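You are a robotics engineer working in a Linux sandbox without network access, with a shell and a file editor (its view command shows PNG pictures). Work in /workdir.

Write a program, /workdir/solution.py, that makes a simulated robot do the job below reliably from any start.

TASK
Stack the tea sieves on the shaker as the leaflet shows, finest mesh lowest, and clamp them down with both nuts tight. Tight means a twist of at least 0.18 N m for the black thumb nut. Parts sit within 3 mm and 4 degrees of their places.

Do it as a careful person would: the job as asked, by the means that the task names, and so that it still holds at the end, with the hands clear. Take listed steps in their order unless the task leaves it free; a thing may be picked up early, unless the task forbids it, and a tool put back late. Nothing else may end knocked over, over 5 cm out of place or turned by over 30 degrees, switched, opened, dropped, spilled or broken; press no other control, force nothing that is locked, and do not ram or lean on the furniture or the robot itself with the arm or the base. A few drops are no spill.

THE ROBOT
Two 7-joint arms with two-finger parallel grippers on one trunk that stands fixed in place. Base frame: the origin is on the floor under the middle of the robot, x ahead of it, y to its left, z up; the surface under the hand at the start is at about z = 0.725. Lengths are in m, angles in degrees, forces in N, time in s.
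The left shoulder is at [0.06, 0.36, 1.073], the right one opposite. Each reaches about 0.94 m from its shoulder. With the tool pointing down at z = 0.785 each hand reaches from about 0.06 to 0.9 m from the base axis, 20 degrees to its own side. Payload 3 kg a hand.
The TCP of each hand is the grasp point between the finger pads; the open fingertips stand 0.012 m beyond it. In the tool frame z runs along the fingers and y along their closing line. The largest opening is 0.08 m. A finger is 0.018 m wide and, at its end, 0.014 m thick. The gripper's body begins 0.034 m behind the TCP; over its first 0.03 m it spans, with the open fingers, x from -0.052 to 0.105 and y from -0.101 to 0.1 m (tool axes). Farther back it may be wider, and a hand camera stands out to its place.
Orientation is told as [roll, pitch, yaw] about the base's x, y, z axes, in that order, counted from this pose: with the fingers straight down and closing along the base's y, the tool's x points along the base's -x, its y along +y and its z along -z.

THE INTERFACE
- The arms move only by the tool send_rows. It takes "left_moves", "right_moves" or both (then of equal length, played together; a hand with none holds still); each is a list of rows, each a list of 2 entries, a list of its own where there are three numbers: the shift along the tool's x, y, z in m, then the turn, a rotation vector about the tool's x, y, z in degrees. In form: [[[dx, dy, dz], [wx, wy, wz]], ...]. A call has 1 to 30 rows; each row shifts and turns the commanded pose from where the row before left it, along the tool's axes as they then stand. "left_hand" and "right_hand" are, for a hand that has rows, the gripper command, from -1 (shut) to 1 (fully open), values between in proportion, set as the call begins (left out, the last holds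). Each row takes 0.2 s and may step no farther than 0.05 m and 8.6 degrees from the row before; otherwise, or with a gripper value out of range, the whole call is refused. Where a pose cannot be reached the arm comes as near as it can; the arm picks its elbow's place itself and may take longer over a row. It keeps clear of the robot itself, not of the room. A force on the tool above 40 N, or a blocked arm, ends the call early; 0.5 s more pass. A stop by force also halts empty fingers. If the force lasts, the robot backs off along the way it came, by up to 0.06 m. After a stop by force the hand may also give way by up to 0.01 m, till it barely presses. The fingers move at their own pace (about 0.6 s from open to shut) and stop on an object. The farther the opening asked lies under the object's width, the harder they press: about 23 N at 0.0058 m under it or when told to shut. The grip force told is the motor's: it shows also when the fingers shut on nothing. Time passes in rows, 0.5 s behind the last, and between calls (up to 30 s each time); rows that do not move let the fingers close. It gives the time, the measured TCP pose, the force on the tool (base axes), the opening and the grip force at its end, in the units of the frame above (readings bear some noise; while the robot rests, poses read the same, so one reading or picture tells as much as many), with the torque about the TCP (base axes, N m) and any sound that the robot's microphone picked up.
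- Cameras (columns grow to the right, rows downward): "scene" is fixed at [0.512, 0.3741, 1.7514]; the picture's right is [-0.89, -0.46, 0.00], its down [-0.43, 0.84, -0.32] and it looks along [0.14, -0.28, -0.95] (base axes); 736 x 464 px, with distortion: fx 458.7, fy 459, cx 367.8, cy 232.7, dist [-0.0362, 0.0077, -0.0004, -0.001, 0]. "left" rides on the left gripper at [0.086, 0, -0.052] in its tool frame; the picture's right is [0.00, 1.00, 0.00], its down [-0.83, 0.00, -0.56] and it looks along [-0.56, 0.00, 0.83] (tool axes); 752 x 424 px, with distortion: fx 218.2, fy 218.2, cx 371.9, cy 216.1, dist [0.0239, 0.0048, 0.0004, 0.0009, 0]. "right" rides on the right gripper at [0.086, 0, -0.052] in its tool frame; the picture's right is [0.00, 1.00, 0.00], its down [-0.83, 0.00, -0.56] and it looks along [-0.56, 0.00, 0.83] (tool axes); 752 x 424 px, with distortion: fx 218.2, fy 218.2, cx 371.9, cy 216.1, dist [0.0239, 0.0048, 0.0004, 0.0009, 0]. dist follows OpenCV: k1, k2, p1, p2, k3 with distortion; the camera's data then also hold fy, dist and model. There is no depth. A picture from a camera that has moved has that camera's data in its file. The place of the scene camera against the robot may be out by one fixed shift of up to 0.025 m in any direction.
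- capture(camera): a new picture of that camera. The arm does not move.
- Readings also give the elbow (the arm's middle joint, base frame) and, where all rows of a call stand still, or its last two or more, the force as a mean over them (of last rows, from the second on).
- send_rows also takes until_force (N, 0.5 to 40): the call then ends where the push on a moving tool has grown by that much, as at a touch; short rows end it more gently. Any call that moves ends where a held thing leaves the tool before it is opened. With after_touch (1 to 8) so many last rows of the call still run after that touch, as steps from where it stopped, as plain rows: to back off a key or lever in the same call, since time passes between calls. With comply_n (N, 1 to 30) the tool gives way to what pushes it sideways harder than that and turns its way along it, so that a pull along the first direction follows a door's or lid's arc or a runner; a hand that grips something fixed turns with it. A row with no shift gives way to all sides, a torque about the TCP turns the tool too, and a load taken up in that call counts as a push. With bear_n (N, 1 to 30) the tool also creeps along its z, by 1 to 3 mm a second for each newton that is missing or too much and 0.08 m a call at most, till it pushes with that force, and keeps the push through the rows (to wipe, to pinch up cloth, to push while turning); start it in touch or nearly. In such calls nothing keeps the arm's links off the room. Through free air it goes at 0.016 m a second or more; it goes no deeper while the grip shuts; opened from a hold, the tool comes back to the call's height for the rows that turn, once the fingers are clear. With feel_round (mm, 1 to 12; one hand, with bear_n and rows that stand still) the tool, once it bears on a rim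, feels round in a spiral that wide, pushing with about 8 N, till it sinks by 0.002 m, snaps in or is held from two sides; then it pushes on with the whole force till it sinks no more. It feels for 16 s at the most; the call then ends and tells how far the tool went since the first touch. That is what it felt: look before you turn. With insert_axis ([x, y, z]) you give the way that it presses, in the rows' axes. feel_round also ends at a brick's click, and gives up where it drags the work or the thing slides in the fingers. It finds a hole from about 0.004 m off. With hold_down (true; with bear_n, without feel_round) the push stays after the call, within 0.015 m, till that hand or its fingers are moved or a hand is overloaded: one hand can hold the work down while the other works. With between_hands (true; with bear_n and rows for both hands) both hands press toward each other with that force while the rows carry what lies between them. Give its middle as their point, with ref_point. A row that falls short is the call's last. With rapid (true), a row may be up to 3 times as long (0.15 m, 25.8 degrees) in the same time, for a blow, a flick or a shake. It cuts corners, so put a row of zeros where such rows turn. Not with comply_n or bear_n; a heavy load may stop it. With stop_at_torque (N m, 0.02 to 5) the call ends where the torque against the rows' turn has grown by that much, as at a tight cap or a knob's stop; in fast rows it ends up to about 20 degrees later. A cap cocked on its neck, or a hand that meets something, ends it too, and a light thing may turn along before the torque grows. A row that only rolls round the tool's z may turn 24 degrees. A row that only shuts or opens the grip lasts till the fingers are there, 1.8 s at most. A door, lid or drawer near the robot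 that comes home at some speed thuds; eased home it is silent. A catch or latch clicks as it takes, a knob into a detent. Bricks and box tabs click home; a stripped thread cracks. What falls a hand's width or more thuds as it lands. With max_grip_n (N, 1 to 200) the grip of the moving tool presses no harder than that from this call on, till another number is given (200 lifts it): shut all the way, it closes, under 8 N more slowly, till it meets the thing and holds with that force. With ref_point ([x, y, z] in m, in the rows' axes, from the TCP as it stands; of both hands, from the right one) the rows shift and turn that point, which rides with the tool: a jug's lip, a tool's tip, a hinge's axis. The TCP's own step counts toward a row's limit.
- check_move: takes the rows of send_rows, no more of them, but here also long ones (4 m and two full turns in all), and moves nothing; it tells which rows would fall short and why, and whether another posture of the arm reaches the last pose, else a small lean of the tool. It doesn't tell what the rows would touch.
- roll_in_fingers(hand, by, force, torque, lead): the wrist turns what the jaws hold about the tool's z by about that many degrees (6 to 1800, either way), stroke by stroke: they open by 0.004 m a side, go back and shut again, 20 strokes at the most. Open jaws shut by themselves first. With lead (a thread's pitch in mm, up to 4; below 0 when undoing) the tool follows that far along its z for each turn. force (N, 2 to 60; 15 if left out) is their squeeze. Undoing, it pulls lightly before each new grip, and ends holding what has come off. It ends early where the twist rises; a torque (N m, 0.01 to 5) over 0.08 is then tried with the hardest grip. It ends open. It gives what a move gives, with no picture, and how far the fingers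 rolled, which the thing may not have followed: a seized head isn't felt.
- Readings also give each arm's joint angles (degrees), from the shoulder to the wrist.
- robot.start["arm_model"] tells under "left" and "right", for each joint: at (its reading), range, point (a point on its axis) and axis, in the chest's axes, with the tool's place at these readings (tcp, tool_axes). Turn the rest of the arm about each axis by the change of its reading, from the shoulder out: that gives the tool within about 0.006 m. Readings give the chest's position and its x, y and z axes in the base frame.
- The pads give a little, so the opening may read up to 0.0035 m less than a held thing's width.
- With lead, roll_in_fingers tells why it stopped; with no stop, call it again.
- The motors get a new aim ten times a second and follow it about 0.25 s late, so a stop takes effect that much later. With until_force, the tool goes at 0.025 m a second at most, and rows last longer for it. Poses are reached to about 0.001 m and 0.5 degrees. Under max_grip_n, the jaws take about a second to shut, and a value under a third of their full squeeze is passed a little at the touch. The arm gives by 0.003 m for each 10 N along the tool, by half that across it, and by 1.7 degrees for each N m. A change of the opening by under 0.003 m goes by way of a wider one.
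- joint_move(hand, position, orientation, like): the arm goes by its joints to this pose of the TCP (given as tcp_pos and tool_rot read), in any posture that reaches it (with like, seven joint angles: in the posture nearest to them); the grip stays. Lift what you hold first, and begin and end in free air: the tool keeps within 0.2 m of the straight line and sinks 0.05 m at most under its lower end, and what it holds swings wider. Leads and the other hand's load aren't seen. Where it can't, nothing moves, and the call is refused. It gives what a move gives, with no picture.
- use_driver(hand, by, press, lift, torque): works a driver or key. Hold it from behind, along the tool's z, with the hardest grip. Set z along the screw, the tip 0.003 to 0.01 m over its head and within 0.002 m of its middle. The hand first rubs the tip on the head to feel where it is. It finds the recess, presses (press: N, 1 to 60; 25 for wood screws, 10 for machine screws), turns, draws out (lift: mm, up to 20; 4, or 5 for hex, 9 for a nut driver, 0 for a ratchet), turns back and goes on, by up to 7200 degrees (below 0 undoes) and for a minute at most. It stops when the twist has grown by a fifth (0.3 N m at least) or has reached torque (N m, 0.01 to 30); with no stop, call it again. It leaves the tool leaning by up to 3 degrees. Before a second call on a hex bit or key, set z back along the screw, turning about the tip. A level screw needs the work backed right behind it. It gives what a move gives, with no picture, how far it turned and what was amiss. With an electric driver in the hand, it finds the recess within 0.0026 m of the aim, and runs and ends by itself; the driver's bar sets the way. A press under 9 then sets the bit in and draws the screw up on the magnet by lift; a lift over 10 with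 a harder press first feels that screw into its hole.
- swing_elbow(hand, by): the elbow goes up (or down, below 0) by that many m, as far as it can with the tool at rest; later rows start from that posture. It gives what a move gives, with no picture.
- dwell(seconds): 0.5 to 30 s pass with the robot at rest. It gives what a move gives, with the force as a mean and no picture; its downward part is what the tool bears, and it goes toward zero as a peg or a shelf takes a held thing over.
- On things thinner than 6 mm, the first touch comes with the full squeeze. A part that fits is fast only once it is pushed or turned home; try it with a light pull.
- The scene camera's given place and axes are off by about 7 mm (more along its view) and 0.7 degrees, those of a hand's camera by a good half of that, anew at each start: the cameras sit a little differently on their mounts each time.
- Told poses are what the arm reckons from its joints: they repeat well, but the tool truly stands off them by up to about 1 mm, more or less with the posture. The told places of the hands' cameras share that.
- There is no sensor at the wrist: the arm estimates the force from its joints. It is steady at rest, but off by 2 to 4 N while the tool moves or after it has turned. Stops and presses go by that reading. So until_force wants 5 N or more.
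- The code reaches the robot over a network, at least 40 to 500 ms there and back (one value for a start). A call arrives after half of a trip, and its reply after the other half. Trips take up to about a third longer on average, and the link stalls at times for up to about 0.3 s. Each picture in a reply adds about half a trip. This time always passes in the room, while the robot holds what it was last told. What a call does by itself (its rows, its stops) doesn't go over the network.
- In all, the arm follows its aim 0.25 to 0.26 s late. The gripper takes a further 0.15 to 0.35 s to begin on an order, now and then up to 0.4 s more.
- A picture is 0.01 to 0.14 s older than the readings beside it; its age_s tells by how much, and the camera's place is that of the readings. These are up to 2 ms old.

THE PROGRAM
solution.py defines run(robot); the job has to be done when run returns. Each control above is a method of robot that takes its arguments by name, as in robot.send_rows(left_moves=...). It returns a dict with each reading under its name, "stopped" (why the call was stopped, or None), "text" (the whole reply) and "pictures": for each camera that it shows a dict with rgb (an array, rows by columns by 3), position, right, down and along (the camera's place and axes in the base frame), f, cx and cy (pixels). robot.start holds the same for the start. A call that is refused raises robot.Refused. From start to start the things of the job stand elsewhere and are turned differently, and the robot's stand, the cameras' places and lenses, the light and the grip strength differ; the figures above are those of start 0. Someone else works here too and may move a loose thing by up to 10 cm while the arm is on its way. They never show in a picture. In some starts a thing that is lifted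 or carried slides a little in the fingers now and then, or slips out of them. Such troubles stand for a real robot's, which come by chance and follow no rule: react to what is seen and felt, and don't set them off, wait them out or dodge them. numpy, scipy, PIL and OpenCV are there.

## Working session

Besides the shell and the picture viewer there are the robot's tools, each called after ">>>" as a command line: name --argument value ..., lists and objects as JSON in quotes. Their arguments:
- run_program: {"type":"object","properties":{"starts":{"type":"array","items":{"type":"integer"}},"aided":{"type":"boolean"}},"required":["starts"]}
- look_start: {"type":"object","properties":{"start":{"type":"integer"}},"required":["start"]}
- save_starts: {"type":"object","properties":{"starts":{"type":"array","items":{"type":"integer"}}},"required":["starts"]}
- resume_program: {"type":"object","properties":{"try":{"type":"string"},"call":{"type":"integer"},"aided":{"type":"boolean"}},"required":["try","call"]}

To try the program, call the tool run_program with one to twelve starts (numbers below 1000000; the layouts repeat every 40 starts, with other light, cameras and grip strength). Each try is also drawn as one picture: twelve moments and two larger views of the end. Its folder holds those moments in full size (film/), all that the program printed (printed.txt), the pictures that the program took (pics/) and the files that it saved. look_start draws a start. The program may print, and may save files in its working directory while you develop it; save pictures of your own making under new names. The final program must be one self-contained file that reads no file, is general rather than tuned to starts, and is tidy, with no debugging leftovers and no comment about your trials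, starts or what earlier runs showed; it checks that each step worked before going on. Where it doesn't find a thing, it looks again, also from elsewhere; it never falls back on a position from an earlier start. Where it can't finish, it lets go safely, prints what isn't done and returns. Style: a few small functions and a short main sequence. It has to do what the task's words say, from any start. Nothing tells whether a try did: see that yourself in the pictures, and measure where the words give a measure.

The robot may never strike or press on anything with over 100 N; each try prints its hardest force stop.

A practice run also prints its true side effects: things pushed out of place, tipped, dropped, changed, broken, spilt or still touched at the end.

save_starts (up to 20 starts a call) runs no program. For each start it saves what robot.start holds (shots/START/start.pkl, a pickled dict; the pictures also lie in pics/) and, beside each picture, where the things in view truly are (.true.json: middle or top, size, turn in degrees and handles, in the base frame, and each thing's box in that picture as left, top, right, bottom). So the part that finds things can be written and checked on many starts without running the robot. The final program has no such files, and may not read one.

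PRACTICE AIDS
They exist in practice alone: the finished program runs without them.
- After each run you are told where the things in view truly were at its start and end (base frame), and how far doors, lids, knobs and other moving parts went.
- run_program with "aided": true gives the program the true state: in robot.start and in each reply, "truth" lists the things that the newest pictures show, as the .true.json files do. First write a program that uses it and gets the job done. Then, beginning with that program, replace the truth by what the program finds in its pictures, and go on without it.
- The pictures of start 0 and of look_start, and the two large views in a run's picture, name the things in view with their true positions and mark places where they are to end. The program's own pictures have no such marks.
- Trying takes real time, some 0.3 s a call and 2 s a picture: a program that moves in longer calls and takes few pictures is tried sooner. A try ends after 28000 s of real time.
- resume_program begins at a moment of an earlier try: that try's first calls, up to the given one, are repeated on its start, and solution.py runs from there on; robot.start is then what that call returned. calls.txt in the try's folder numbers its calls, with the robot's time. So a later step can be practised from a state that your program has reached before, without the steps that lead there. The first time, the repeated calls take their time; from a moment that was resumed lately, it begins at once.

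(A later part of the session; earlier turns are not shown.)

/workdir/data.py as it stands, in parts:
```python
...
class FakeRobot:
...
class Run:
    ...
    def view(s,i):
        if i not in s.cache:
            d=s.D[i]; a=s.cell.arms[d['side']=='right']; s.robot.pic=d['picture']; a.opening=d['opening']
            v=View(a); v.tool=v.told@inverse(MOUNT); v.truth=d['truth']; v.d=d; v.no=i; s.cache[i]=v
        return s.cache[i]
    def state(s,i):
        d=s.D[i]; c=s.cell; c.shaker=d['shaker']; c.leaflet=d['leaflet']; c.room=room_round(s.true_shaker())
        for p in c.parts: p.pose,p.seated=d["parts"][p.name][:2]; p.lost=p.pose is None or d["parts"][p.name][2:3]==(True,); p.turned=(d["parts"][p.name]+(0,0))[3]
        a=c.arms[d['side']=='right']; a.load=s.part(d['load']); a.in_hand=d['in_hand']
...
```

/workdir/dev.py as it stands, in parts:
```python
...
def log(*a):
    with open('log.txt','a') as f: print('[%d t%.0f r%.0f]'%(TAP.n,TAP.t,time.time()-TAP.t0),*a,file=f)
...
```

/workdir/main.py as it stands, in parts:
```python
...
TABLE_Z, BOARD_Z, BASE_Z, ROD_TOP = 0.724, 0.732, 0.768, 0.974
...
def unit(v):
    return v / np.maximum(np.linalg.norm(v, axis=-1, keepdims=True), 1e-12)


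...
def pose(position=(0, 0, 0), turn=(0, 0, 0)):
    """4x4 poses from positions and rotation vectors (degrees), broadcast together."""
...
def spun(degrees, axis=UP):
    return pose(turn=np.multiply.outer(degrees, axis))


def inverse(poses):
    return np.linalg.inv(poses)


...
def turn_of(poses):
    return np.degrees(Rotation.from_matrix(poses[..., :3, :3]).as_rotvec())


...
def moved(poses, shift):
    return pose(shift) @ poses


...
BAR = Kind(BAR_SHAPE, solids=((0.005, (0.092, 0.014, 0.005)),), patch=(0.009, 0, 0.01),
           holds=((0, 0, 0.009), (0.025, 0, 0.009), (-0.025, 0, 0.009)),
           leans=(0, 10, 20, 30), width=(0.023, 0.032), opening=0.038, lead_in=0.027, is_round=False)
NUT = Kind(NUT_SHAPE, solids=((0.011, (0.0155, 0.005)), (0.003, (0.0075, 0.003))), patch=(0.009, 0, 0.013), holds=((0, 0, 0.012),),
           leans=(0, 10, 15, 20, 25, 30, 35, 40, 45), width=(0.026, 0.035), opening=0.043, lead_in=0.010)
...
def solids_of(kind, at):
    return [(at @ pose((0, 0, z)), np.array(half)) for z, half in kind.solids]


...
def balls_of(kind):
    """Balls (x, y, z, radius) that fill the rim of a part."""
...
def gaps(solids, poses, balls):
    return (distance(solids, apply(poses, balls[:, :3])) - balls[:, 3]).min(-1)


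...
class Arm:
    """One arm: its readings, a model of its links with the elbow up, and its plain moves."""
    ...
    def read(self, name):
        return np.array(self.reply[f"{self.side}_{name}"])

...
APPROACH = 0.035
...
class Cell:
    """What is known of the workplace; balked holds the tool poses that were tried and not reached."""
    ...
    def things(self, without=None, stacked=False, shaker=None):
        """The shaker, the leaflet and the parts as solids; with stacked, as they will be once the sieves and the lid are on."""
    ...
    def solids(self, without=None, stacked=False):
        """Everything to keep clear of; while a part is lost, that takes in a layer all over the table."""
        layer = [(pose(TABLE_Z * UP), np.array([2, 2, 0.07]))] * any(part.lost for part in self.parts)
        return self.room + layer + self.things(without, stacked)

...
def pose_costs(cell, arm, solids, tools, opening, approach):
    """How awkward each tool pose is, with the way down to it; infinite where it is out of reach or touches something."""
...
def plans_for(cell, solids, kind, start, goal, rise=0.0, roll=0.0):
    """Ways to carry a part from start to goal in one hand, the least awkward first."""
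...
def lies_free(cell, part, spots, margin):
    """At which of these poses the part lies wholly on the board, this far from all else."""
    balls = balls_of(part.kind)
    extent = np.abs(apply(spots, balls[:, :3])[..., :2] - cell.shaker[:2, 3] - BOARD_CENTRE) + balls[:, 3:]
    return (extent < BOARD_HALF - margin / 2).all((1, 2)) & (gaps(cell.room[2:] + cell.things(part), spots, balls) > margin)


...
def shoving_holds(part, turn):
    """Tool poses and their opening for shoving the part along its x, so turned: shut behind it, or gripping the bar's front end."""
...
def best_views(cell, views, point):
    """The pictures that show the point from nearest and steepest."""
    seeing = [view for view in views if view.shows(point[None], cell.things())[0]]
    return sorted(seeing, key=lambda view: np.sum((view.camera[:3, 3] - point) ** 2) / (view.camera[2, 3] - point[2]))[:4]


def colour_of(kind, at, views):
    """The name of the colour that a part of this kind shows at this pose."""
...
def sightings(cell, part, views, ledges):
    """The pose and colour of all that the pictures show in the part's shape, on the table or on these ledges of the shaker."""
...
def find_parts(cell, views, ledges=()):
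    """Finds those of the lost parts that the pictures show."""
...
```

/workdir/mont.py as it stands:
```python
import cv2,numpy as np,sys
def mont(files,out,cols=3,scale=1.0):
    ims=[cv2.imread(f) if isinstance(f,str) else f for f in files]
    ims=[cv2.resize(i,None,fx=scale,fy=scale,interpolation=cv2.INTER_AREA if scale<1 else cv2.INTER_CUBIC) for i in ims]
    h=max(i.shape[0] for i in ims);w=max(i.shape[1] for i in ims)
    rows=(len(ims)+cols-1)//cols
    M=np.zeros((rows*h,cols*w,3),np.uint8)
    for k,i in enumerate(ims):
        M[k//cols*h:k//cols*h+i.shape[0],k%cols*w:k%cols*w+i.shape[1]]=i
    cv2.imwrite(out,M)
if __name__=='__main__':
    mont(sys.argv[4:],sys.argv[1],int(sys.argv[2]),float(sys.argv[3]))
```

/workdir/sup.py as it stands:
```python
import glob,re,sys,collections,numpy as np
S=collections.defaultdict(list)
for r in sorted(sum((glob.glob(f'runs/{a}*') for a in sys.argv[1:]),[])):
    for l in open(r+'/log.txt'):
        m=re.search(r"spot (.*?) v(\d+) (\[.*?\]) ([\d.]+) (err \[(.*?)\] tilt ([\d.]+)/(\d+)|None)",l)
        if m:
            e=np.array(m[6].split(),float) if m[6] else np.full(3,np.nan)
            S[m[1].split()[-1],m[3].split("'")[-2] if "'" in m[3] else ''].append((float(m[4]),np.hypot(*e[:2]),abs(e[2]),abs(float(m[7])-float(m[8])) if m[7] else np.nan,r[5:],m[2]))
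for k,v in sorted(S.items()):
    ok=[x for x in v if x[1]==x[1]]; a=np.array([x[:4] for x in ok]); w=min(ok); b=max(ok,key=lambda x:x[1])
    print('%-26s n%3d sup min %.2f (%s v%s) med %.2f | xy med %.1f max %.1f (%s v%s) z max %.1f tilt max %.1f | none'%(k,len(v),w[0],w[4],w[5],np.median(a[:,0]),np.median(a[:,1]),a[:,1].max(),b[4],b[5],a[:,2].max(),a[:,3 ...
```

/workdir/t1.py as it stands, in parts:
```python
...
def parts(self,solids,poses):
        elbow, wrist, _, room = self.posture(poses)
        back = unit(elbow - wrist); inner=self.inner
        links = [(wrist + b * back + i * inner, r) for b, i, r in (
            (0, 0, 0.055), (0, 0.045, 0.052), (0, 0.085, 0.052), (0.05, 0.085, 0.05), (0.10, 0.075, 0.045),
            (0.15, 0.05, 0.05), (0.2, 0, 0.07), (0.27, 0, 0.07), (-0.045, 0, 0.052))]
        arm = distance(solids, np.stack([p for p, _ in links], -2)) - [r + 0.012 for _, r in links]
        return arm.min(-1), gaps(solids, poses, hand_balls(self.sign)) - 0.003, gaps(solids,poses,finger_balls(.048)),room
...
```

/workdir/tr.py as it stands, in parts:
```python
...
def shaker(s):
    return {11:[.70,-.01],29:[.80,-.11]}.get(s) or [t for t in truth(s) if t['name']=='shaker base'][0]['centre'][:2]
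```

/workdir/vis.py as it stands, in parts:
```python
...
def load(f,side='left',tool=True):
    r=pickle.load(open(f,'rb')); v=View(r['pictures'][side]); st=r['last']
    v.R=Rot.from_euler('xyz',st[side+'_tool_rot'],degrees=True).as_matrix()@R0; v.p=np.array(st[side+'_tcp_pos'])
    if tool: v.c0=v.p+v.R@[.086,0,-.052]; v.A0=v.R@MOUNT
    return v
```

```bash
cd /workdir; cat > t15.py <<'E'
from data import *
import sys,glob
from multiprocessing import Pool
def go(d):
    name=d.split('/')[-1]; R=Run(name+'/'[:0]) if False else None
    R=Run.__new__(Run); R.dir=d; R.robot=FakeRobot(); R.cell=Cell(R.robot,[Arm(R.robot,'left'),Arm(R.robot,'right')]); R.D=[pickle.load(open(f,'rb')) for f in sorted(glob.glob(d+'/v*.pkl'))]; R.cache={}
    for a in R.cell.arms: a.rest=lambda:None
    groups=[]; 
    for i,x in enumerate(R.D):
        if x['where'][:1]==['search']:
            if groups and groups[-1][-1]==i-1 and len(groups[-1])<3 and R.D[i-1]['side']==x['side']: groups[-1].append(i)
            else: groups.append([i])
    out=[]; c=R.cell; seen={}
    for g in groups:
        R.state(g[0]); V=[R.view(i) for i in g]; V[0].arm.camera_fix=R.D[g[0]]['fix']
        for part in c.parts:
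            if part.lost:
                key=(part.name,None if part.pose is None else part.pose.tobytes()); seen[key]=seen.get(key,0)+1
                if seen[key]>3: continue
                tops=[at[2,3]+half[-1] for o in c.parts if o.seated and o.kind is not NUT for at,half in solids_of(o.kind,c.shaker@o.seat)]
                sup=[]; fp=main.fit_part
                def fp2(*a):
                    r=fp(*a); sup.append(r); return r
                main.fit_part=fp2; S=main.sightings(c,part,V,[BASE_Z]+tops[-3:]); main.fit_part=fp
                T=dev.things([v for v in V if v.truth],part.name)
                T=[t for t in T if not (part.kind is NUT and t['centre'][2]>.95)]
                s='%s %s %s T=%s | '%(name,g[0],part.name,sorted({(tuple((np.array(t['centre'])-c.shaker[:3,3]).round(3).tolist()),t['tilt']) for t in T}))
                for su,at in sorted(sup,key=lambda e:-e[0])[:4]:
                    ctr=at[:3,3]+at[:3,2]*(T[0]['size'][2]/2 if T else 0); e=min([np.linalg.norm(ctr-t['centre']) for t in T]+[9])
                    s+='%.2f%s(z%.2f,%s) '%(su,'*' if e<.008 else '',at[2,3],colour_of(part.kind,at,best_views(c,V,at[:3,3]) or V)[:2])
                out.append(s)
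    return out
if __name__=='__main__':
    ds=[d for d in sorted(glob.glob('/workdir/runs/03[0-9]*')) if 'find_parts' in open(d+'/log.txt').read().split('== ',1)[-1]]
    with Pool(4) as p:
        for o in p.imap(go,ds): print('\n'.join(o),flush=True)
E
nproc; OMP_NUM_THREADS=1 timeout 570 python3 t15.py > s1.txt 2>&1; cut -c1-190 s1.txt | sed 's/_start//' | head -120
```

```text
2
030101 39 lid T=[((-0.162, -0.09, -0.021), 0)] | 0.84*(z0.73,bl) 0.34(z0.93,re) 0.25(z0.93,st) 0.20(z0.93,re) 
030101 44 lid T=[((-0.165, -0.053, -0.021), 0)] | 0.84*(z0.73,bl) 0.32(z0.92,st) 0.26(z0.93,st) 0.25(z0.93,st) 
03081 51 left nut T=[((-0.152, 0.002, -0.027), 0), ((-0.007, 0.177, -0.027), 0)] | 0.68*(z0.73,bl) 0.33(z0.95,st) 0.30(z0.94,bl) 0.30(z0.73,bl) 
03089 34 lid T=[((-0.125, -0.176, -0.021), 0)] | 0.82*(z0.73,bl) 0.41(z0.93,re) 0.20(z0.93,re) 0.17(z0.73,bl) 
03089 38 lid T=[((-0.03, -0.176, -0.021), 0)] | 0.83*(z0.73,bl) 0.42(z0.93,re) 0.19(z0.93,re) 0.17(z0.73,bl) 
03092 50 clamp bar T=[((-0.012, 0.131, -0.03), 0)] | 0.79*(z0.73,st) 0.35(z0.93,re) 0.35(z0.93,st) 0.35(z0.95,st) 
03095 30 red sieve T=[((-0.004, -0.25, -0.016), 0)] | 0.79(z0.86,ye) 0.74*(z0.73,re) 0.42(z0.89,ye) 0.39(z0.72,st) 
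03095 43 clamp bar T=[((-0.158, -0.018, -0.03), 0)] | 0.78*(z0.73,st) 0.74(z0.73,st) 0.35(z0.77,st) 0.31(z0.76,gr) 
03099 13 clamp bar T=[((-0.089, -0.045, -0.03), 0)] | 0.71*(z0.73,st) 0.36(z0.73,st) 0.32(z0.73,st) 0.31(z0.77,st) 
032103 22 blue sieve T=[((0.023, -0.295, -0.016), 0)] | 0.74(z0.73,re) 0.68*(z0.73,bl) 0.68(z0.77,st) 0.45(z0.80,st) 
032103 42 lid T=[((-0.172, -0.161, -0.021), 0)] | 0.82*(z0.73,bl) 0.37(z0.73,st) 0.37(z0.73,st) 0.31(z0.73,st) 
032114 52 right nut T=[((-0.099, 0.028, -0.027), 0)] | 0.66*(z0.73,bl) 0.39(z0.95,bl) 0.39(z0.96,st) 0.33(z0.93,bl) 
032119 48 right nut T=[((-0.154, 0.166, -0.027), 0)] | 0.72*(z0.73,bl) 0.33(z0.76,gr) 0.32(z0.94,ye) 0.29(z0.93,bl) 
032131 34 red sieve T=[((-0.032, -0.211, -0.016), 0)] | 0.76(z0.86,ye) 0.73*(z0.73,re) 0.33(z0.87,st) 0.28(z0.89,st) 
032138 14 pan T=[((-0.095, -0.307, -0.016), 0)] | 0.69*(z0.73,st) 0.62(z0.73,st) 0.31(z0.73,gr) 0.27(z0.77,st) 
032138 42 clamp bar T=[((-0.047, 0.154, -0.03), 0)] | 0.68*(z0.73,st) 0.49(z0.76,gr) 0.38(z0.93,st) 0.37(z0.92,st) 
032138 51 left nut T=[((-0.22, 0.2, -0.035), 0), ((-0.11, 0.173, -0.027), 0)] | 0.70*(z0.72,bl) 0.65*(z0.73,bl) 0.34(z0.94,st) 0.32(z0.96,bl) 
03292 14 left nut T=[((0.036, 0.208, -0.027), 0), ((0.141, 0.215, -0.035), 0)] | 0.77*(z0.72,bl) 0.56(z0.73,st) 0.50(z0.73,st) 0.41(z0.77,st) 
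033122 34 lid T=[((-0.102, -0.24, -0.021), 0)] | 0.81*(z0.73,bl) 0.20(z0.92,bl) 0.18(z0.87,bl) 0.18(z0.87,ye) 
033122 39 lid T=[((-0.147, -0.083, -0.021), 0)] | 0.80*(z0.73,bl) 0.43(z0.92,bl) 0.30(z0.93,re) 0.25(z0.93,bl) 
033122 44 lid T=[((-0.174, 0.001, -0.014), 9)] | 0.74*(z0.74,bl) 0.28(z0.93,st) 0.24(z0.87,st) 0.22(z0.93,st) 
033122 53 clamp bar T=[((-0.172, -0.016, -0.03), 0)] | 0.64(z0.73,st) 0.63*(z0.73,st) 0.39(z0.77,st) 0.37(z0.73,bl) 
033123 27 blue sieve T=[((0.02, -0.309, -0.016), 0)] | 0.69*(z0.73,bl) 0.68(z0.77,st) 0.32(z0.77,st) 0.31(z0.81,st) 
033123 48 lid T=[((-0.158, -0.132, -0.021), 0)] | 0.83*(z0.73,bl) 0.47(z0.93,st) 0.22(z0.90,re) 0.19(z0.92,st) 
033123 53 lid T=[((-0.0, 0.0, 0.165), 0)] | 0.64*(z0.92,bl) 0.38(z0.92,st) 0.28(z0.86,ye) 0.19(z0.73,gr) 
033123 56 lid T=[((-0.0, 0.0, 0.165), 0)] | 0.20(z0.87,ye) 0.19(z0.90,gr) 0.19(z0.86,ye) 0.18(z0.93,st) 
033123 59 lid T=[((-0.0, 0.0, 0.165), 0)] | 0.24(z0.93,st) 0.17(z0.87,st) 0.17(z0.93,bl) 0.16(z0.87,st) 
033127 35 lid T=[((-0.156, -0.036, -0.013), 10)] | 0.78*(z0.74,bl) 0.33(z0.92,st) 0.31(z0.92,st) 0.24(z0.86,st) 
033127 40 lid T=[((-0.11, -0.0, -0.002), 25)] | 0.81*(z0.75,bl) 0.42(z0.73,bl) 0.27(z0.93,st) 0.19(z0.87,st) 
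033127 49 clamp bar T=[((-0.186, 0.026, -0.03), 0)] | 0.76*(z0.73,st) 0.68(z0.74,st) 0.58(z0.73,st) 0.40(z0.77,st) 
033127 54 clamp bar T=[((-0.091, 0.002, -0.022), 146)] | 0.47(z0.93,st) 0.45*(z0.73,st) 0.44(z0.95,st) 0.43(z0.92,st) 
033127 58 clamp bar T=[((-0.091, 0.002, -0.022), 146)] | 0.47(z0.76,st) 0.41(z0.72,st) 0.40(z0.72,gr) 0.39(z0.72,gr) 
033129 18 blue sieve T=[((-0.009, -0.29, -0.016), 0)] | 0.71*(z0.73,bl) 0.70(z0.73,re) 0.69(z0.77,st) 0.26(z0.72,st) 
033129 39 lid T=[((-0.17, -0.009, -0.021), 180)] | 0.46(z0.92,bl) 0.32*(z0.73,st) 0.25(z0.93,st) 0.22(z0.73,st) 
033129 42 lid T=[((-0.17, -0.009, -0.021), 180)] | 0.36*(z0.74,st) 0.32(z0.73,st) 0.17(z0.93,re) 0.16(z0.87,st) 
033129 45 lid T=[((-0.17, -0.009, -0.021), 180)] | 0.29(z0.73,st) 0.23(z0.93,ye) 0.18(z0.73,bl) 0.18(z0.86,gr) 
033129 61 lid T=[((-0.17, -0.009, -0.021), 180)] | 0.32*(z0.73,st) 0.23(z0.92,st) 0.19(z0.93,gr) 0.16(z0.92,gr) 
033129 64 lid T=[((-0.17, -0.009, -0.021), 180)] | 0.36*(z0.74,st) 0.27(z0.92,re) 0.17(z0.86,st) 0.16(z0.90,ye) 
033129 67 lid T=[((-0.17, -0.009, -0.021), 180)] | 0.35(z0.93,st) 0.29(z0.73,st) 0.26(z0.93,re) 0.22(z0.93,st) 
033129 74 lid T=[((-0.17, -0.009, -0.021), 180)] | 0.33(z0.92,bl) 0.33*(z0.74,st) 0.28(z0.92,st) 0.17(z0.90,bl) 
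033129 77 lid T=[((-0.17, -0.009, -0.021), 180)] | 0.33(z0.74,st) 0.27(z0.92,re) 0.16(z0.86,st) 0.16(z0.93,re) 
033129 80 lid T=[((-0.17, -0.009, -0.021), 180)] | 0.35(z0.93,st) 0.28(z0.73,st) 0.22(z0.93,ye) 0.21(z0.86,st) 
033129 93 lid T=[((-0.17, -0.009, -0.021), 180)] | 0.47(z0.91,bl) 0.29*(z0.73,st) 0.18(z0.73,st) 0.15(z0.89,gr) 
033129 96 lid T=[((-0.17, -0.009, -0.021), 180)] | 0.34(z0.74,st) 0.27(z0.92,re) 0.16(z0.92,ye) 0.16(z0.86,st) 
033129 99 lid T=[((-0.17, -0.009, -0.021), 180)] | 0.29(z0.73,st) 0.23(z0.93,ye) 0.19(z0.92,st) 0.19(z0.87,st) 
033129 112 lid T=[((-0.17, -0.009, -0.021), 180)] | 0.48(z0.91,bl) 0.31*(z0.74,st) 0.18(z0.73,st) 0.18(z0.90,gr) 
033129 115 lid T=[((-0.17, -0.009, -0.021), 180)] | 0.34(z0.74,st) 0.24(z0.92,re) 0.20(z0.87,st) 0.20(z0.93,re) 
033129 118 lid T=[((-0.17, -0.009, -0.021), 180)] | 0.29(z0.73,st) 0.22(z0.93,st) 0.19(z0.92,ye) 0.19(z0.86,st) 
033129 134 lid T=[((-0.17, -0.009, -0.021), 180)] | 0.31*(z0.73,st) 0.25(z0.92,st) 0.18(z0.92,gr) 0.18(z0.93,st) 
033129 137 lid T=[((-0.17, -0.009, -0.021), 180)] | 0.30*(z0.74,st) 0.25(z0.92,re) 0.20(z0.87,st) 0.15(z0.90,ye) 
033129 140 lid T=[((-0.17, -0.009, -0.021), 180)] | 0.30(z0.73,st) 0.24(z0.93,re) 0.21(z0.93,st) 0.20(z0.87,st) 
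033129 153 lid T=[((-0.17, -0.009, -0.021), 180)] | 0.46(z0.91,bl) 0.31*(z0.73,st) 0.18(z0.73,gr) 0.14(z0.89,gr) 
033129 156 lid T=[((-0.17, -0.009, -0.021), 180)] | 0.33(z0.74,st) 0.26(z0.92,re) 0.17(z0.86,st) 0.15(z0.77,st) 
033129 159 lid T=[((-0.17, -0.009, -0.021), 180)] | 0.34(z0.93,st) 0.29(z0.73,st) 0.21(z0.86,st) 0.20(z0.92,ye) 
033133 35 lid T=[((-0.525, -0.039, -0.696), 146)] | 0.25(z0.93,st) 0.23(z0.89,re) 0.16(z0.73,gr) 0.12(z0.87,st) 
033133 38 lid T=[((-0.525, -0.039, -0.696), 146)] | 0.18(z0.86,bl) 0.15(z0.77,re) 0.14(z0.89,st) 0.14(z0.87,st) 
033133 41 lid T=[((-0.525, -0.039, -0.696), 146)] | 0.24(z0.89,st) 0.21(z0.92,st) 0.21(z0.93,bl) 0.20(z0.86,st) 
033135 35 lid T=[((-0.161, -0.027, -0.012), 11)] | 0.73*(z0.74,bl) 0.25(z0.92,st) 0.21(z0.77,st) 0.21(z0.93,st) 
033135 40 lid T=[((-0.22, 0.001, -0.029), 180)] | 0.38(z0.92,bl) 0.32(z0.73,st) 0.26(z0.87,ye) 0.22(z0.93,st) 
033145 19 pan T=[((-0.132, -0.309, -0.016), 0)] | 0.70(z0.73,st) 0.66*(z0.73,st) 0.61(z0.73,bl) 0.29(z0.76,st) 
033145 44 lid T=[((-0.163, -0.048, -0.015), 6)] | 0.78*(z0.74,bl) 0.34(z0.72,bl) 0.32(z0.92,re) 0.21(z0.92,re) 
033145 49 lid T=[((-0.175, 0.009, -0.008), 5)] | 0.74*(z0.74,bl) 0.31(z0.93,st) 0.18(z0.86,st) 0.17(z0.73,st) 
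033145 58 clamp bar T=[((-0.093, -0.015, -0.03), 0)] | 0.70*(z0.73,st) 0.31(z0.73,bl) 0.29(z0.73,gr) 0.29(z0.92,st) 
033146 11 right nut T=[((-0.234, 0.028, -0.035), 0), ((0.136, 0.032, -0.035), 0)] | 0.74*(z0.72,bl) 0.62(z0.73,st) 0.53(z0.73,st) 0.42(z0.74,bl) 
033146 42 red sieve T=[((0.023, -0.186, -0.016), 0)] | 0.73(z0.86,ye) 0.64*(z0.73,re) 0.45(z0.72,st) 0.21(z0.89,gr) 
033146 51 lid T=[((-0.17, 0.019, -0.015), 6)] | 0.79*(z0.74,bl) 0.33(z0.86,st) 0.25(z0.93,st) 0.21(z0.73,st) 
033146 56 lid T=[((-0.128, 0.018, -0.015), 7)] | 0.79*(z0.74,bl) 0.36(z0.92,st) 0.25(z0.73,gr) 0.24(z0.73,gr) 
033146 65 clamp bar T=[((-0.047, -0.007, 0.167), 0)] | 0.46(z0.73,gr) 0.45(z0.73,gr) 0.43(z0.74,bl) 0.43(z0.76,st) 
033149 11 right nut T=[((-0.125, 0.147, -0.027), 0), ((0.056, 0.159, -0.027), 0)] | 0.72*(z0.73,bl) 0.57(z0.73,st) 0.50(z0.73,st) 0.21(z0.77,bl) 
033149 23 blue sieve T=[((0.008, -0.281, -0.002), 18)] | 0.61(z0.77,st) 0.39(z0.73,bl) 0.36(z0.72,st) 0.36(z0.77,st) 
033149 27 blue sieve T=[((0.008, -0.281, -0.002), 18)] | 0.69(z0.77,st) 0.69(z0.77,st) 0.38(z0.73,bl) 0.31(z0.76,st) 
033149 31 blue sieve T=[((0.008, -0.281, -0.002), 18)] | 0.68(z0.77,st) 0.47(z0.74,bl) 0.44(z0.77,st) 0.33(z0.76,st) 
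033149 54 lid T=[((-0.132, 0.004, -0.021), 0)] | 0.78*(z0.73,bl) 0.54(z0.92,st) 0.22(z0.93,re) 0.13(z0.87,st) 
033149 59 lid T=[((-0.169, 0.001, -0.021), 0)] | 0.77*(z0.73,bl) 0.31(z0.77,st) 0.30(z0.93,ye) 0.23(z0.73,bl) 
033149 68 clamp bar T=[((-0.13, -0.091, -0.03), 0)] | 0.68*(z0.73,st) 0.39(z0.74,gr) 0.37(z0.73,gr) 0.32(z0.92,st) 
033149 73 clamp bar T=[((-0.089, -0.054, -0.03), 180)] | 0.72*(z0.73,st) 0.54(z0.95,st) 0.42(z0.93,st) 0.42(z0.92,st) 
033149 84 left nut T=[((-0.125, 0.148, -0.027), 0), ((-0.001, 0.125, -0.027), 0)] | 0.67*(z0.73,bl) 0.37(z0.95,st) 0.29(z0.96,st) 0.27(z0.73,bl) 
033149 89 left nut T=[((-0.125, 0.148, -0.027), 0), ((-0.046, 0.122, -0.027), 0)] | 0.58*(z0.73,bl) 0.32(z0.74,gr) 0.28(z0.95,st) 0.28(z0.77,st) 
033149 98 right nut T=[((-0.337, -0.288, -0.76), 0)] | 0.34(z0.74,gr) 0.19(z0.77,gr) 0.15(z0.76,st) 0.13(z0.73,bl) 
033149 101 right nut T=[((-0.337, -0.288, -0.76), 0)] | 0.62(z0.73,st) 0.34(z0.74,st) 0.30(z0.73,st) 0.30(z0.73,st) 
033149 104 right nut T=[((-0.337, -0.288, -0.76), 0)] | 0.26(z0.96,st) 0.24(z0.73,st) 0.22(z0.93,st) 0.22(z0.73,ye) 
033149 114 right nut T=[((-0.337, -0.288, -0.76), 0)] | 0.41(z0.96,bl) 0.37(z0.96,re) 0.31(z0.93,bl) 0.29(z0.94,st) 
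033149 118 right nut T=[((-0.337, -0.288, -0.76), 0)] | 0.33(z0.74,gr) 0.22(z0.95,st) 0.21(z0.73,st) 0.19(z0.95,gr) 
033149 121 right nut T=[((-0.337, -0.288, -0.76), 0)] | 0.52(z0.73,st) 0.27(z0.73,st) 0.27(z0.73,st) 0.26(z0.73,st) 
033149 124 right nut T=[((-0.337, -0.288, -0.76), 0)] | 0.26(z0.73,st) 0.26(z0.95,st) 0.25(z0.73,ye) 0.25(z0.95,st) 
033149 134 right nut T=[((-0.337, -0.288, -0.76), 0)] | 0.43(z0.95,bl) 0.35(z0.95,ye) 0.33(z0.96,ye) 0.32(z0.96,re) 
033149 138 right nut T=[((-0.337, -0.288, -0.76), 0)] | 0.30(z0.93,st) 0.27(z0.93,bl) 0.25(z0.96,st) 0.22(z0.95,st) 
033149 141 right nut T=[((-0.337, -0.288, -0.76), 0)] | 0.32(z0.92,st) 0.30(z0.73,st) 0.25(z0.73,st) 0.23(z0.73,st) 
033149 144 right nut T=[((-0.337, -0.288, -0.76), 0)] | 0.49(z0.95,st) 0.26(z0.73,st) 0.25(z0.95,st) 0.25(z0.95,st) 
033149 154 right nut T=[((-0.337, -0.288, -0.76), 0)] | 0.40(z0.95,bl) 0.36(z0.96,re) 0.27(z0.93,ye) 0.26(z0.95,st) 
033149 158 right nut T=[((-0.337, -0.288, -0.76), 0)] | 0.28(z0.93,st) 0.22(z0.95,bl) 0.20(z0.93,bl) 0.20(z0.95,st) 
033149 161 right nut T=[((-0.337, -0.288, -0.76), 0)] | 0.64(z0.73,st) 0.33(z0.74,st) 0.32(z0.92,st) 0.30(z0.73,st) 
033149 164 right nut T=[((-0.337, -0.288, -0.76), 0)] | 0.34(z0.94,ye) 0.29(z0.73,st) 0.27(z0.73,st) 0.24(z0.95,st) 
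033157 35 lid T=[((-0.554, -0.235, -0.754), 0)] | 0.61(z0.92,st) 0.14(z0.93,gr) 0.13(z0.89,bl) 0.13(z0.93,gr) 
033157 38 lid T=[((-0.554, -0.235, -0.754), 0)] | 0.18(z0.93,re) 0.18(z0.87,st) 0.16(z0.93,st) 0.15(z0.77,st) 
033157 41 lid T=[((-0.554, -0.235, -0.754), 0)] | 0.20(z0.87,st) 0.20(z0.90,gr) 0.18(z0.93,st) 0.17(z0.87,ye) 
```

```bash
cd /workdir; cat > show2.py <<'E'
import pickle,sys,cv2,glob
from mont import mont
ims=[]
for a in sys.argv[3:]:
    run,n=a.split(':')
    d=pickle.load(open(glob.glob(f'runs/{run}/v{int(n):03d}.pkl')[0],'rb')); im=d['picture']['rgb'][:,:,::-1].copy()
    cv2.putText(im,f"{a} {d['side']} {d['now']} {'/'.join(d['where'])}",(5,415),0,.6,(0,255,255),2); ims.append(im)
mont(ims,'v/a.png',int(sys.argv[1]),float(sys.argv[2]))
E
python3 show2.py 2 1 033_start122:53 033_start127:58 033_start146:65 033_start135:43 033_start129:60 033_start149:23; python3 sup.py 030 032 2>&1 | tail -30
```

```text
('bar', 'check_load')      n 75 sup min 0.52 (032_start111 v47) med 0.65 | xy med 1.0 max 2.2 (032_start105 v42) z max 1.5 tilt max 19.5 | none []
('bar', 'lay_ready')       n 25 sup min 0.58 (032_start112 v16) med 0.70 | xy med 1.3 max 6.1 (032_start112 v16) z max 7.3 tilt max 16.6 | none [0.08]
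('bar', 'pick')            n 41 sup min 0.64 (032_start114 v41) med 0.74 | xy med 1.0 max 2.1 (032_start92 v47) z max 3.3 tilt max 15.3 | none [0.17]
('bar', 'put')             n 37 sup min 0.47 (032_start114 v44) med 0.67 | xy med 1.1 max 1.8 (030_start95 v49) z max 1.6 tilt max 3.6 | none []
('bar', 'shove')           n  2 sup min 0.63 (030_start99 v17) med 0.69 | xy med 1.1 max 2.3 (030_start92 v53) z max 0.9 tilt max 0.8 | none []
('lid', 'check_load')      n 50 sup min 0.53 (032_start114 v39) med 0.63 | xy med 1.0 max 2.5 (032_start138 v39) z max 1.2 tilt max 1.0 | none []
('lid', 'pick')            n 29 sup min 0.74 (030_start101 v47) med 0.76 | xy med 0.9 max 2.0 (030_start97 v41) z max 1.2 tilt max 0.4 | none [0.07]
('lid', 'put')             n 24 sup min 0.65 (032_start114 v40) med 0.73 | xy med 1.0 max 2.1 (032_start112 v40) z max 0.8 tilt max 0.5 | none []
('nut', 'axis_of')         n155 sup min 0.54 (030_start89 v62) med 0.64 | xy med 0.9 max 2.0 (032_start112 v74) z max 1.6 tilt max 3.7 | none []
('nut', 'check_load')      n118 sup min 0.51 (030_start81 v61) med 0.66 | xy med 1.2 max 2.6 (030_start97 v12) z max 1.4 tilt max 1.9 | none []
('nut', 'lay_ready')       n 50 sup min 0.52 (032_start105 v10) med 0.63 | xy med 1.5 max 3.1 (030_start97 v10) z max 2.9 tilt max 5.3 | none [0.11]
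('nut', 'pick')            n 63 sup min 0.53 (030_start89 v55) med 0.64 | xy med 1.3 max 3.1 (030_start97 v11) z max 2.4 tilt max 5.9 | none [0.09, 0.09]
('nut', 'put')             n 58 sup min 0.59 (032_start118 v44) med 0.69 | xy med 1.1 max 2.9 (030_start97 v14) z max 1.8 tilt max 2.4 | none []
('pan', 'check_load')      n 48 sup min 0.57 (030_start89 v15) med 0.69 | xy med 1.0 max 2.1 (032_start112 v19) z max 1.0 tilt max 0.6 | none []
('pan', 'pick')            n 25 sup min 0.54 (030_start81 v21) med 0.69 | xy med 1.1 max 4.8 (030_start81 v21) z max 3.3 tilt max 1.9 | none [0.32]
('pan', 'put')             n 24 sup min 0.66 (030_start89 v16) med 0.73 | xy med 1.1 max 2.0 (030_start97 v24) z max 0.8 tilt max 0.4 | none []
('sieve', 'check_load')    n192 sup min 0.58 (030_start88 v27) med 0.70 | xy med 1.0 max 2.5 (032_start113 v27) z max 2.4 tilt max 2.3 | none []
('sieve', 'pick')          n 99 sup min 0.54 (032_start114 v25) med 0.71 | xy med 1.0 max 2.5 (032_start119 v21) z max 1.3 tilt max 0.5 | none [0.17, 0.09, 0.14]
('sieve', 'put')           n 96 sup min 0.61 (032_start114 v32) med 0.73 | xy med 1.1 max 2.4 (030_start97 v36) z max 1.0 tilt max 0.4 | none []
```

View /workdir/v/a.png

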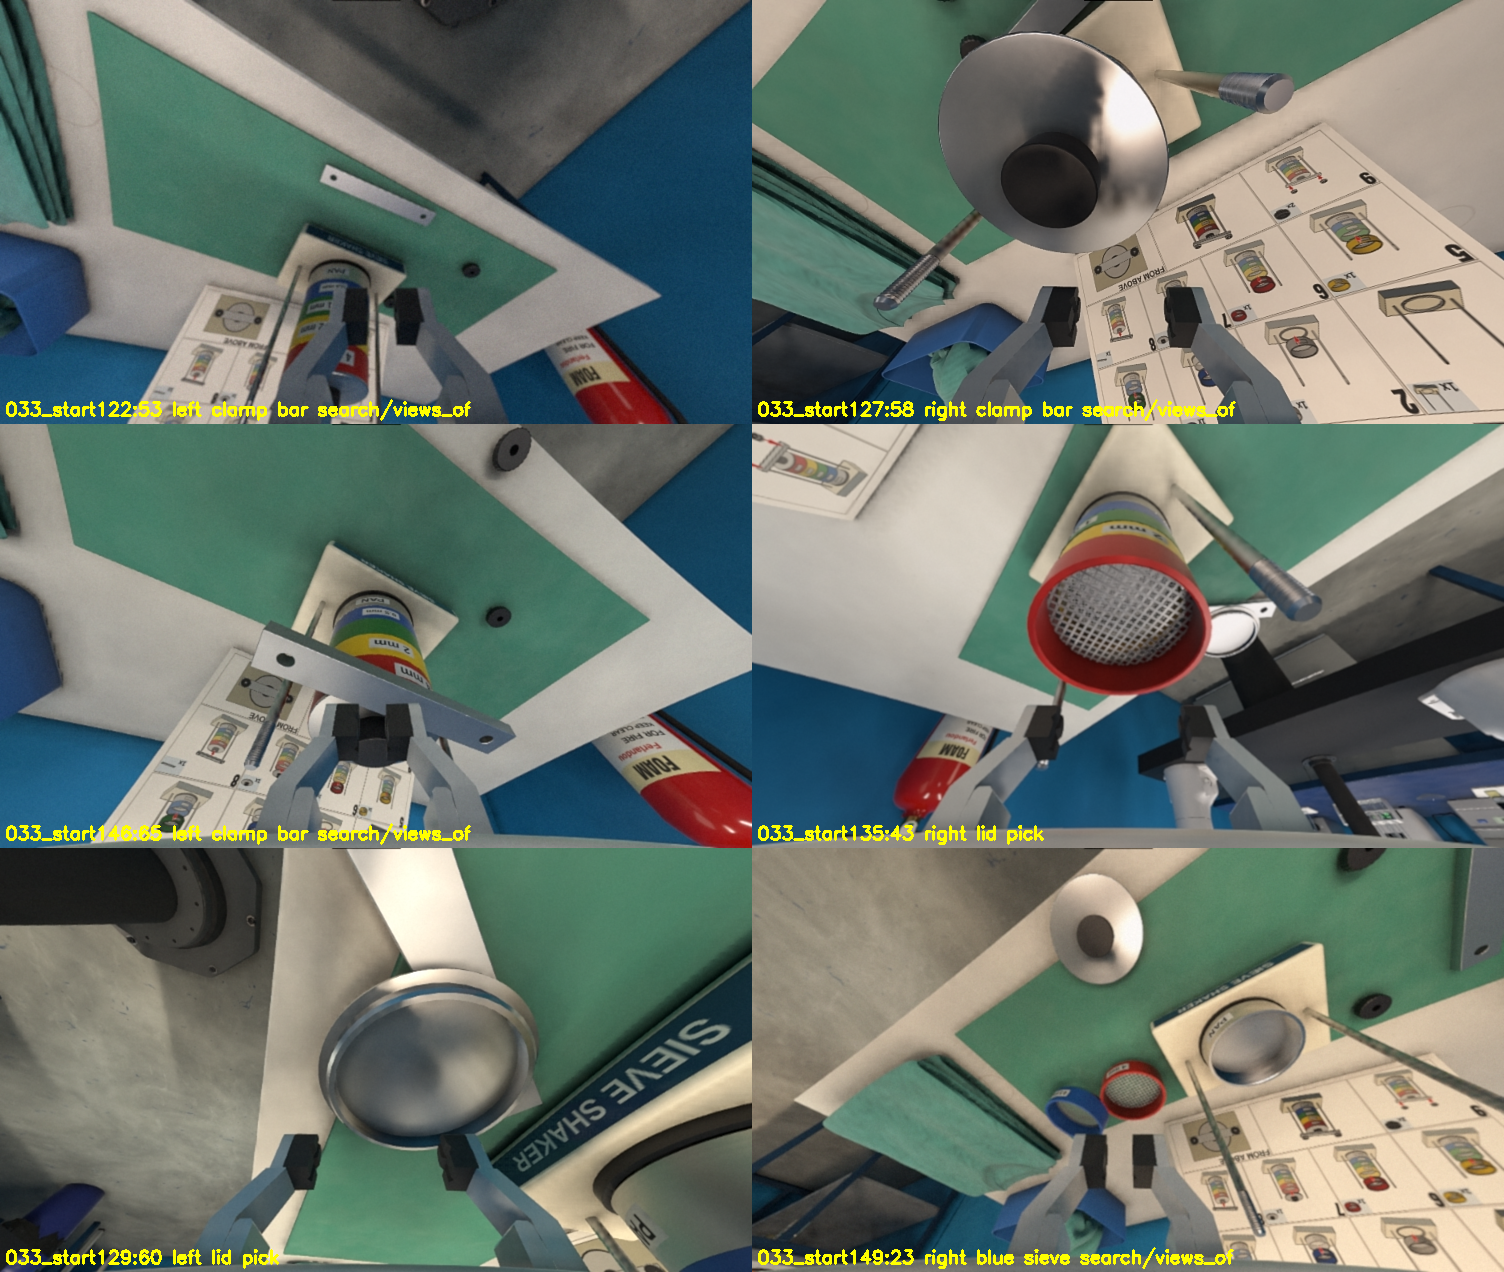

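```bash
cd /workdir; cat > t16.py <<'E'
from data import *
R=Run('033_start145'); c=R.cell
n=len(R.D)-1; R.state(n); V=[R.view(i) for i in range(n-2,n+1)]; V[0].arm.camera_fix=R.D[n]['fix']
bar=c.parts[6]; find_parts(c,V); print(bar.pose, c.shaker[:3,3], turn_of(inverse(c.shaker)@bar.pose))
for p in c.parts[-2:]: print(p.name,p.pose[:3,3]-c.shaker[:3,3])
part=bar; solids=c.solids(part)
for turn,length in product(spun([0,180]),(0.04,.08,.12,.16)):
    steps = np.outer(np.linspace(0, length, 9), unit((part.pose @ turn)[:3, 0] * (1, 1, 0))); goal = moved(part.pose, steps[-1])
    print(steps[-1],lies_free(c, part, moved(part.pose, steps[1:]), -0.002), gaps(c.things(part),moved(part.pose, steps),balls_of(BAR))*1e3,[round(p.cost,1) for p in plans_for(c, solids, part.kind, goal, goal)[:1]],end=' ')
    for arm,(tools,opening) in product(c.arms,shoving_holds(part,turn)):
        paths = moved(tools, steps[:, None] * (1 if opening else 1 + 0.01 / length))
        print('%.1f'%pose_costs(c, arm, solids, paths, opening, APPROACH).max(0).min(),end=' ')
    print()
E
python3 t16.py; python3 show2.py 3 .8 033_start145:58 033_start145:59 033_start145:60 033_start127:54 033_start127:55 033_start127:56 033_start146:65 033_start146:66 033_start146:67
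```

```text
[[-0.0148 -0.9985 -0.0534  0.4566]
 [ 0.9999 -0.0148 -0.0008 -0.0216]
 [-0.     -0.0534  0.9986  0.7312]
 [ 0.      0.      0.      1.    ]] [ 0.5493 -0.0091  0.768 ] [-2.397  -2.423  90.6529]
left nut [-0.0015  0.4568 -0.0432]
right nut [-0.1325  0.0411 -0.0352]
[-0.0006  0.04   -0.    ] [ True  True  True  True  True  True  True  True] [7.9856 8.0446 8.1037 8.1627 8.2217 8.2808 8.3398 8.3988 8.4579] [] 0.8 inf 1.3 inf 
[-0.0012  0.08   -0.    ] [ True  True  True  True  True  True  True  True] [7.9856 8.1037 8.2217 8.3398 8.4579 8.5759 8.694  8.8121 8.9301] [] 1.9 inf inf inf 
[-0.0018  0.12   -0.    ] [ True  True  True  True  True  True  True  True] [7.9856 8.1627 8.3398 8.5169 8.694  8.8711 9.0482 9.2253 9.4024] [] 3.7 inf inf inf 
[-0.0024  0.16   -0.    ] [ True  True  True  True  True  True  True  True] [7.9856 8.2217 8.4579 8.694  8.9301 9.1663 9.4024 9.6385 9.8746] [] 3.7 inf inf inf 
[ 0.0006 -0.04    0.    ] [ True  True  True  True  True  True  True  True] [7.9856 8.0407 7.9817 8.0368 7.9777 8.0328 7.9743 8.0289 7.9775] [] 1.6 inf 1.4 inf 
[ 0.0012 -0.08    0.    ] [ True  True  True  True  True  True  True  True] [7.9856 7.9817 7.9777 7.9743 7.9775 7.9893 8.0097 8.0385 8.0682] [] inf inf 3.1 inf 
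[ 0.0018 -0.12    0.    ] [ True  True  True  True  True  True  True  True] [7.9856 8.0368 7.9743 8.0249 8.0097 8.0131 8.0643 8.0013 8.0525] [] inf inf 3.5 inf 
[ 0.0024 -0.16    0.    ] [ True  True  True  True  True  True  True  True] [7.9856 7.9777 7.9775 8.0097 8.0682 8.0604 8.0525 8.0446 8.0368] [] inf inf 3.7 inf 
```

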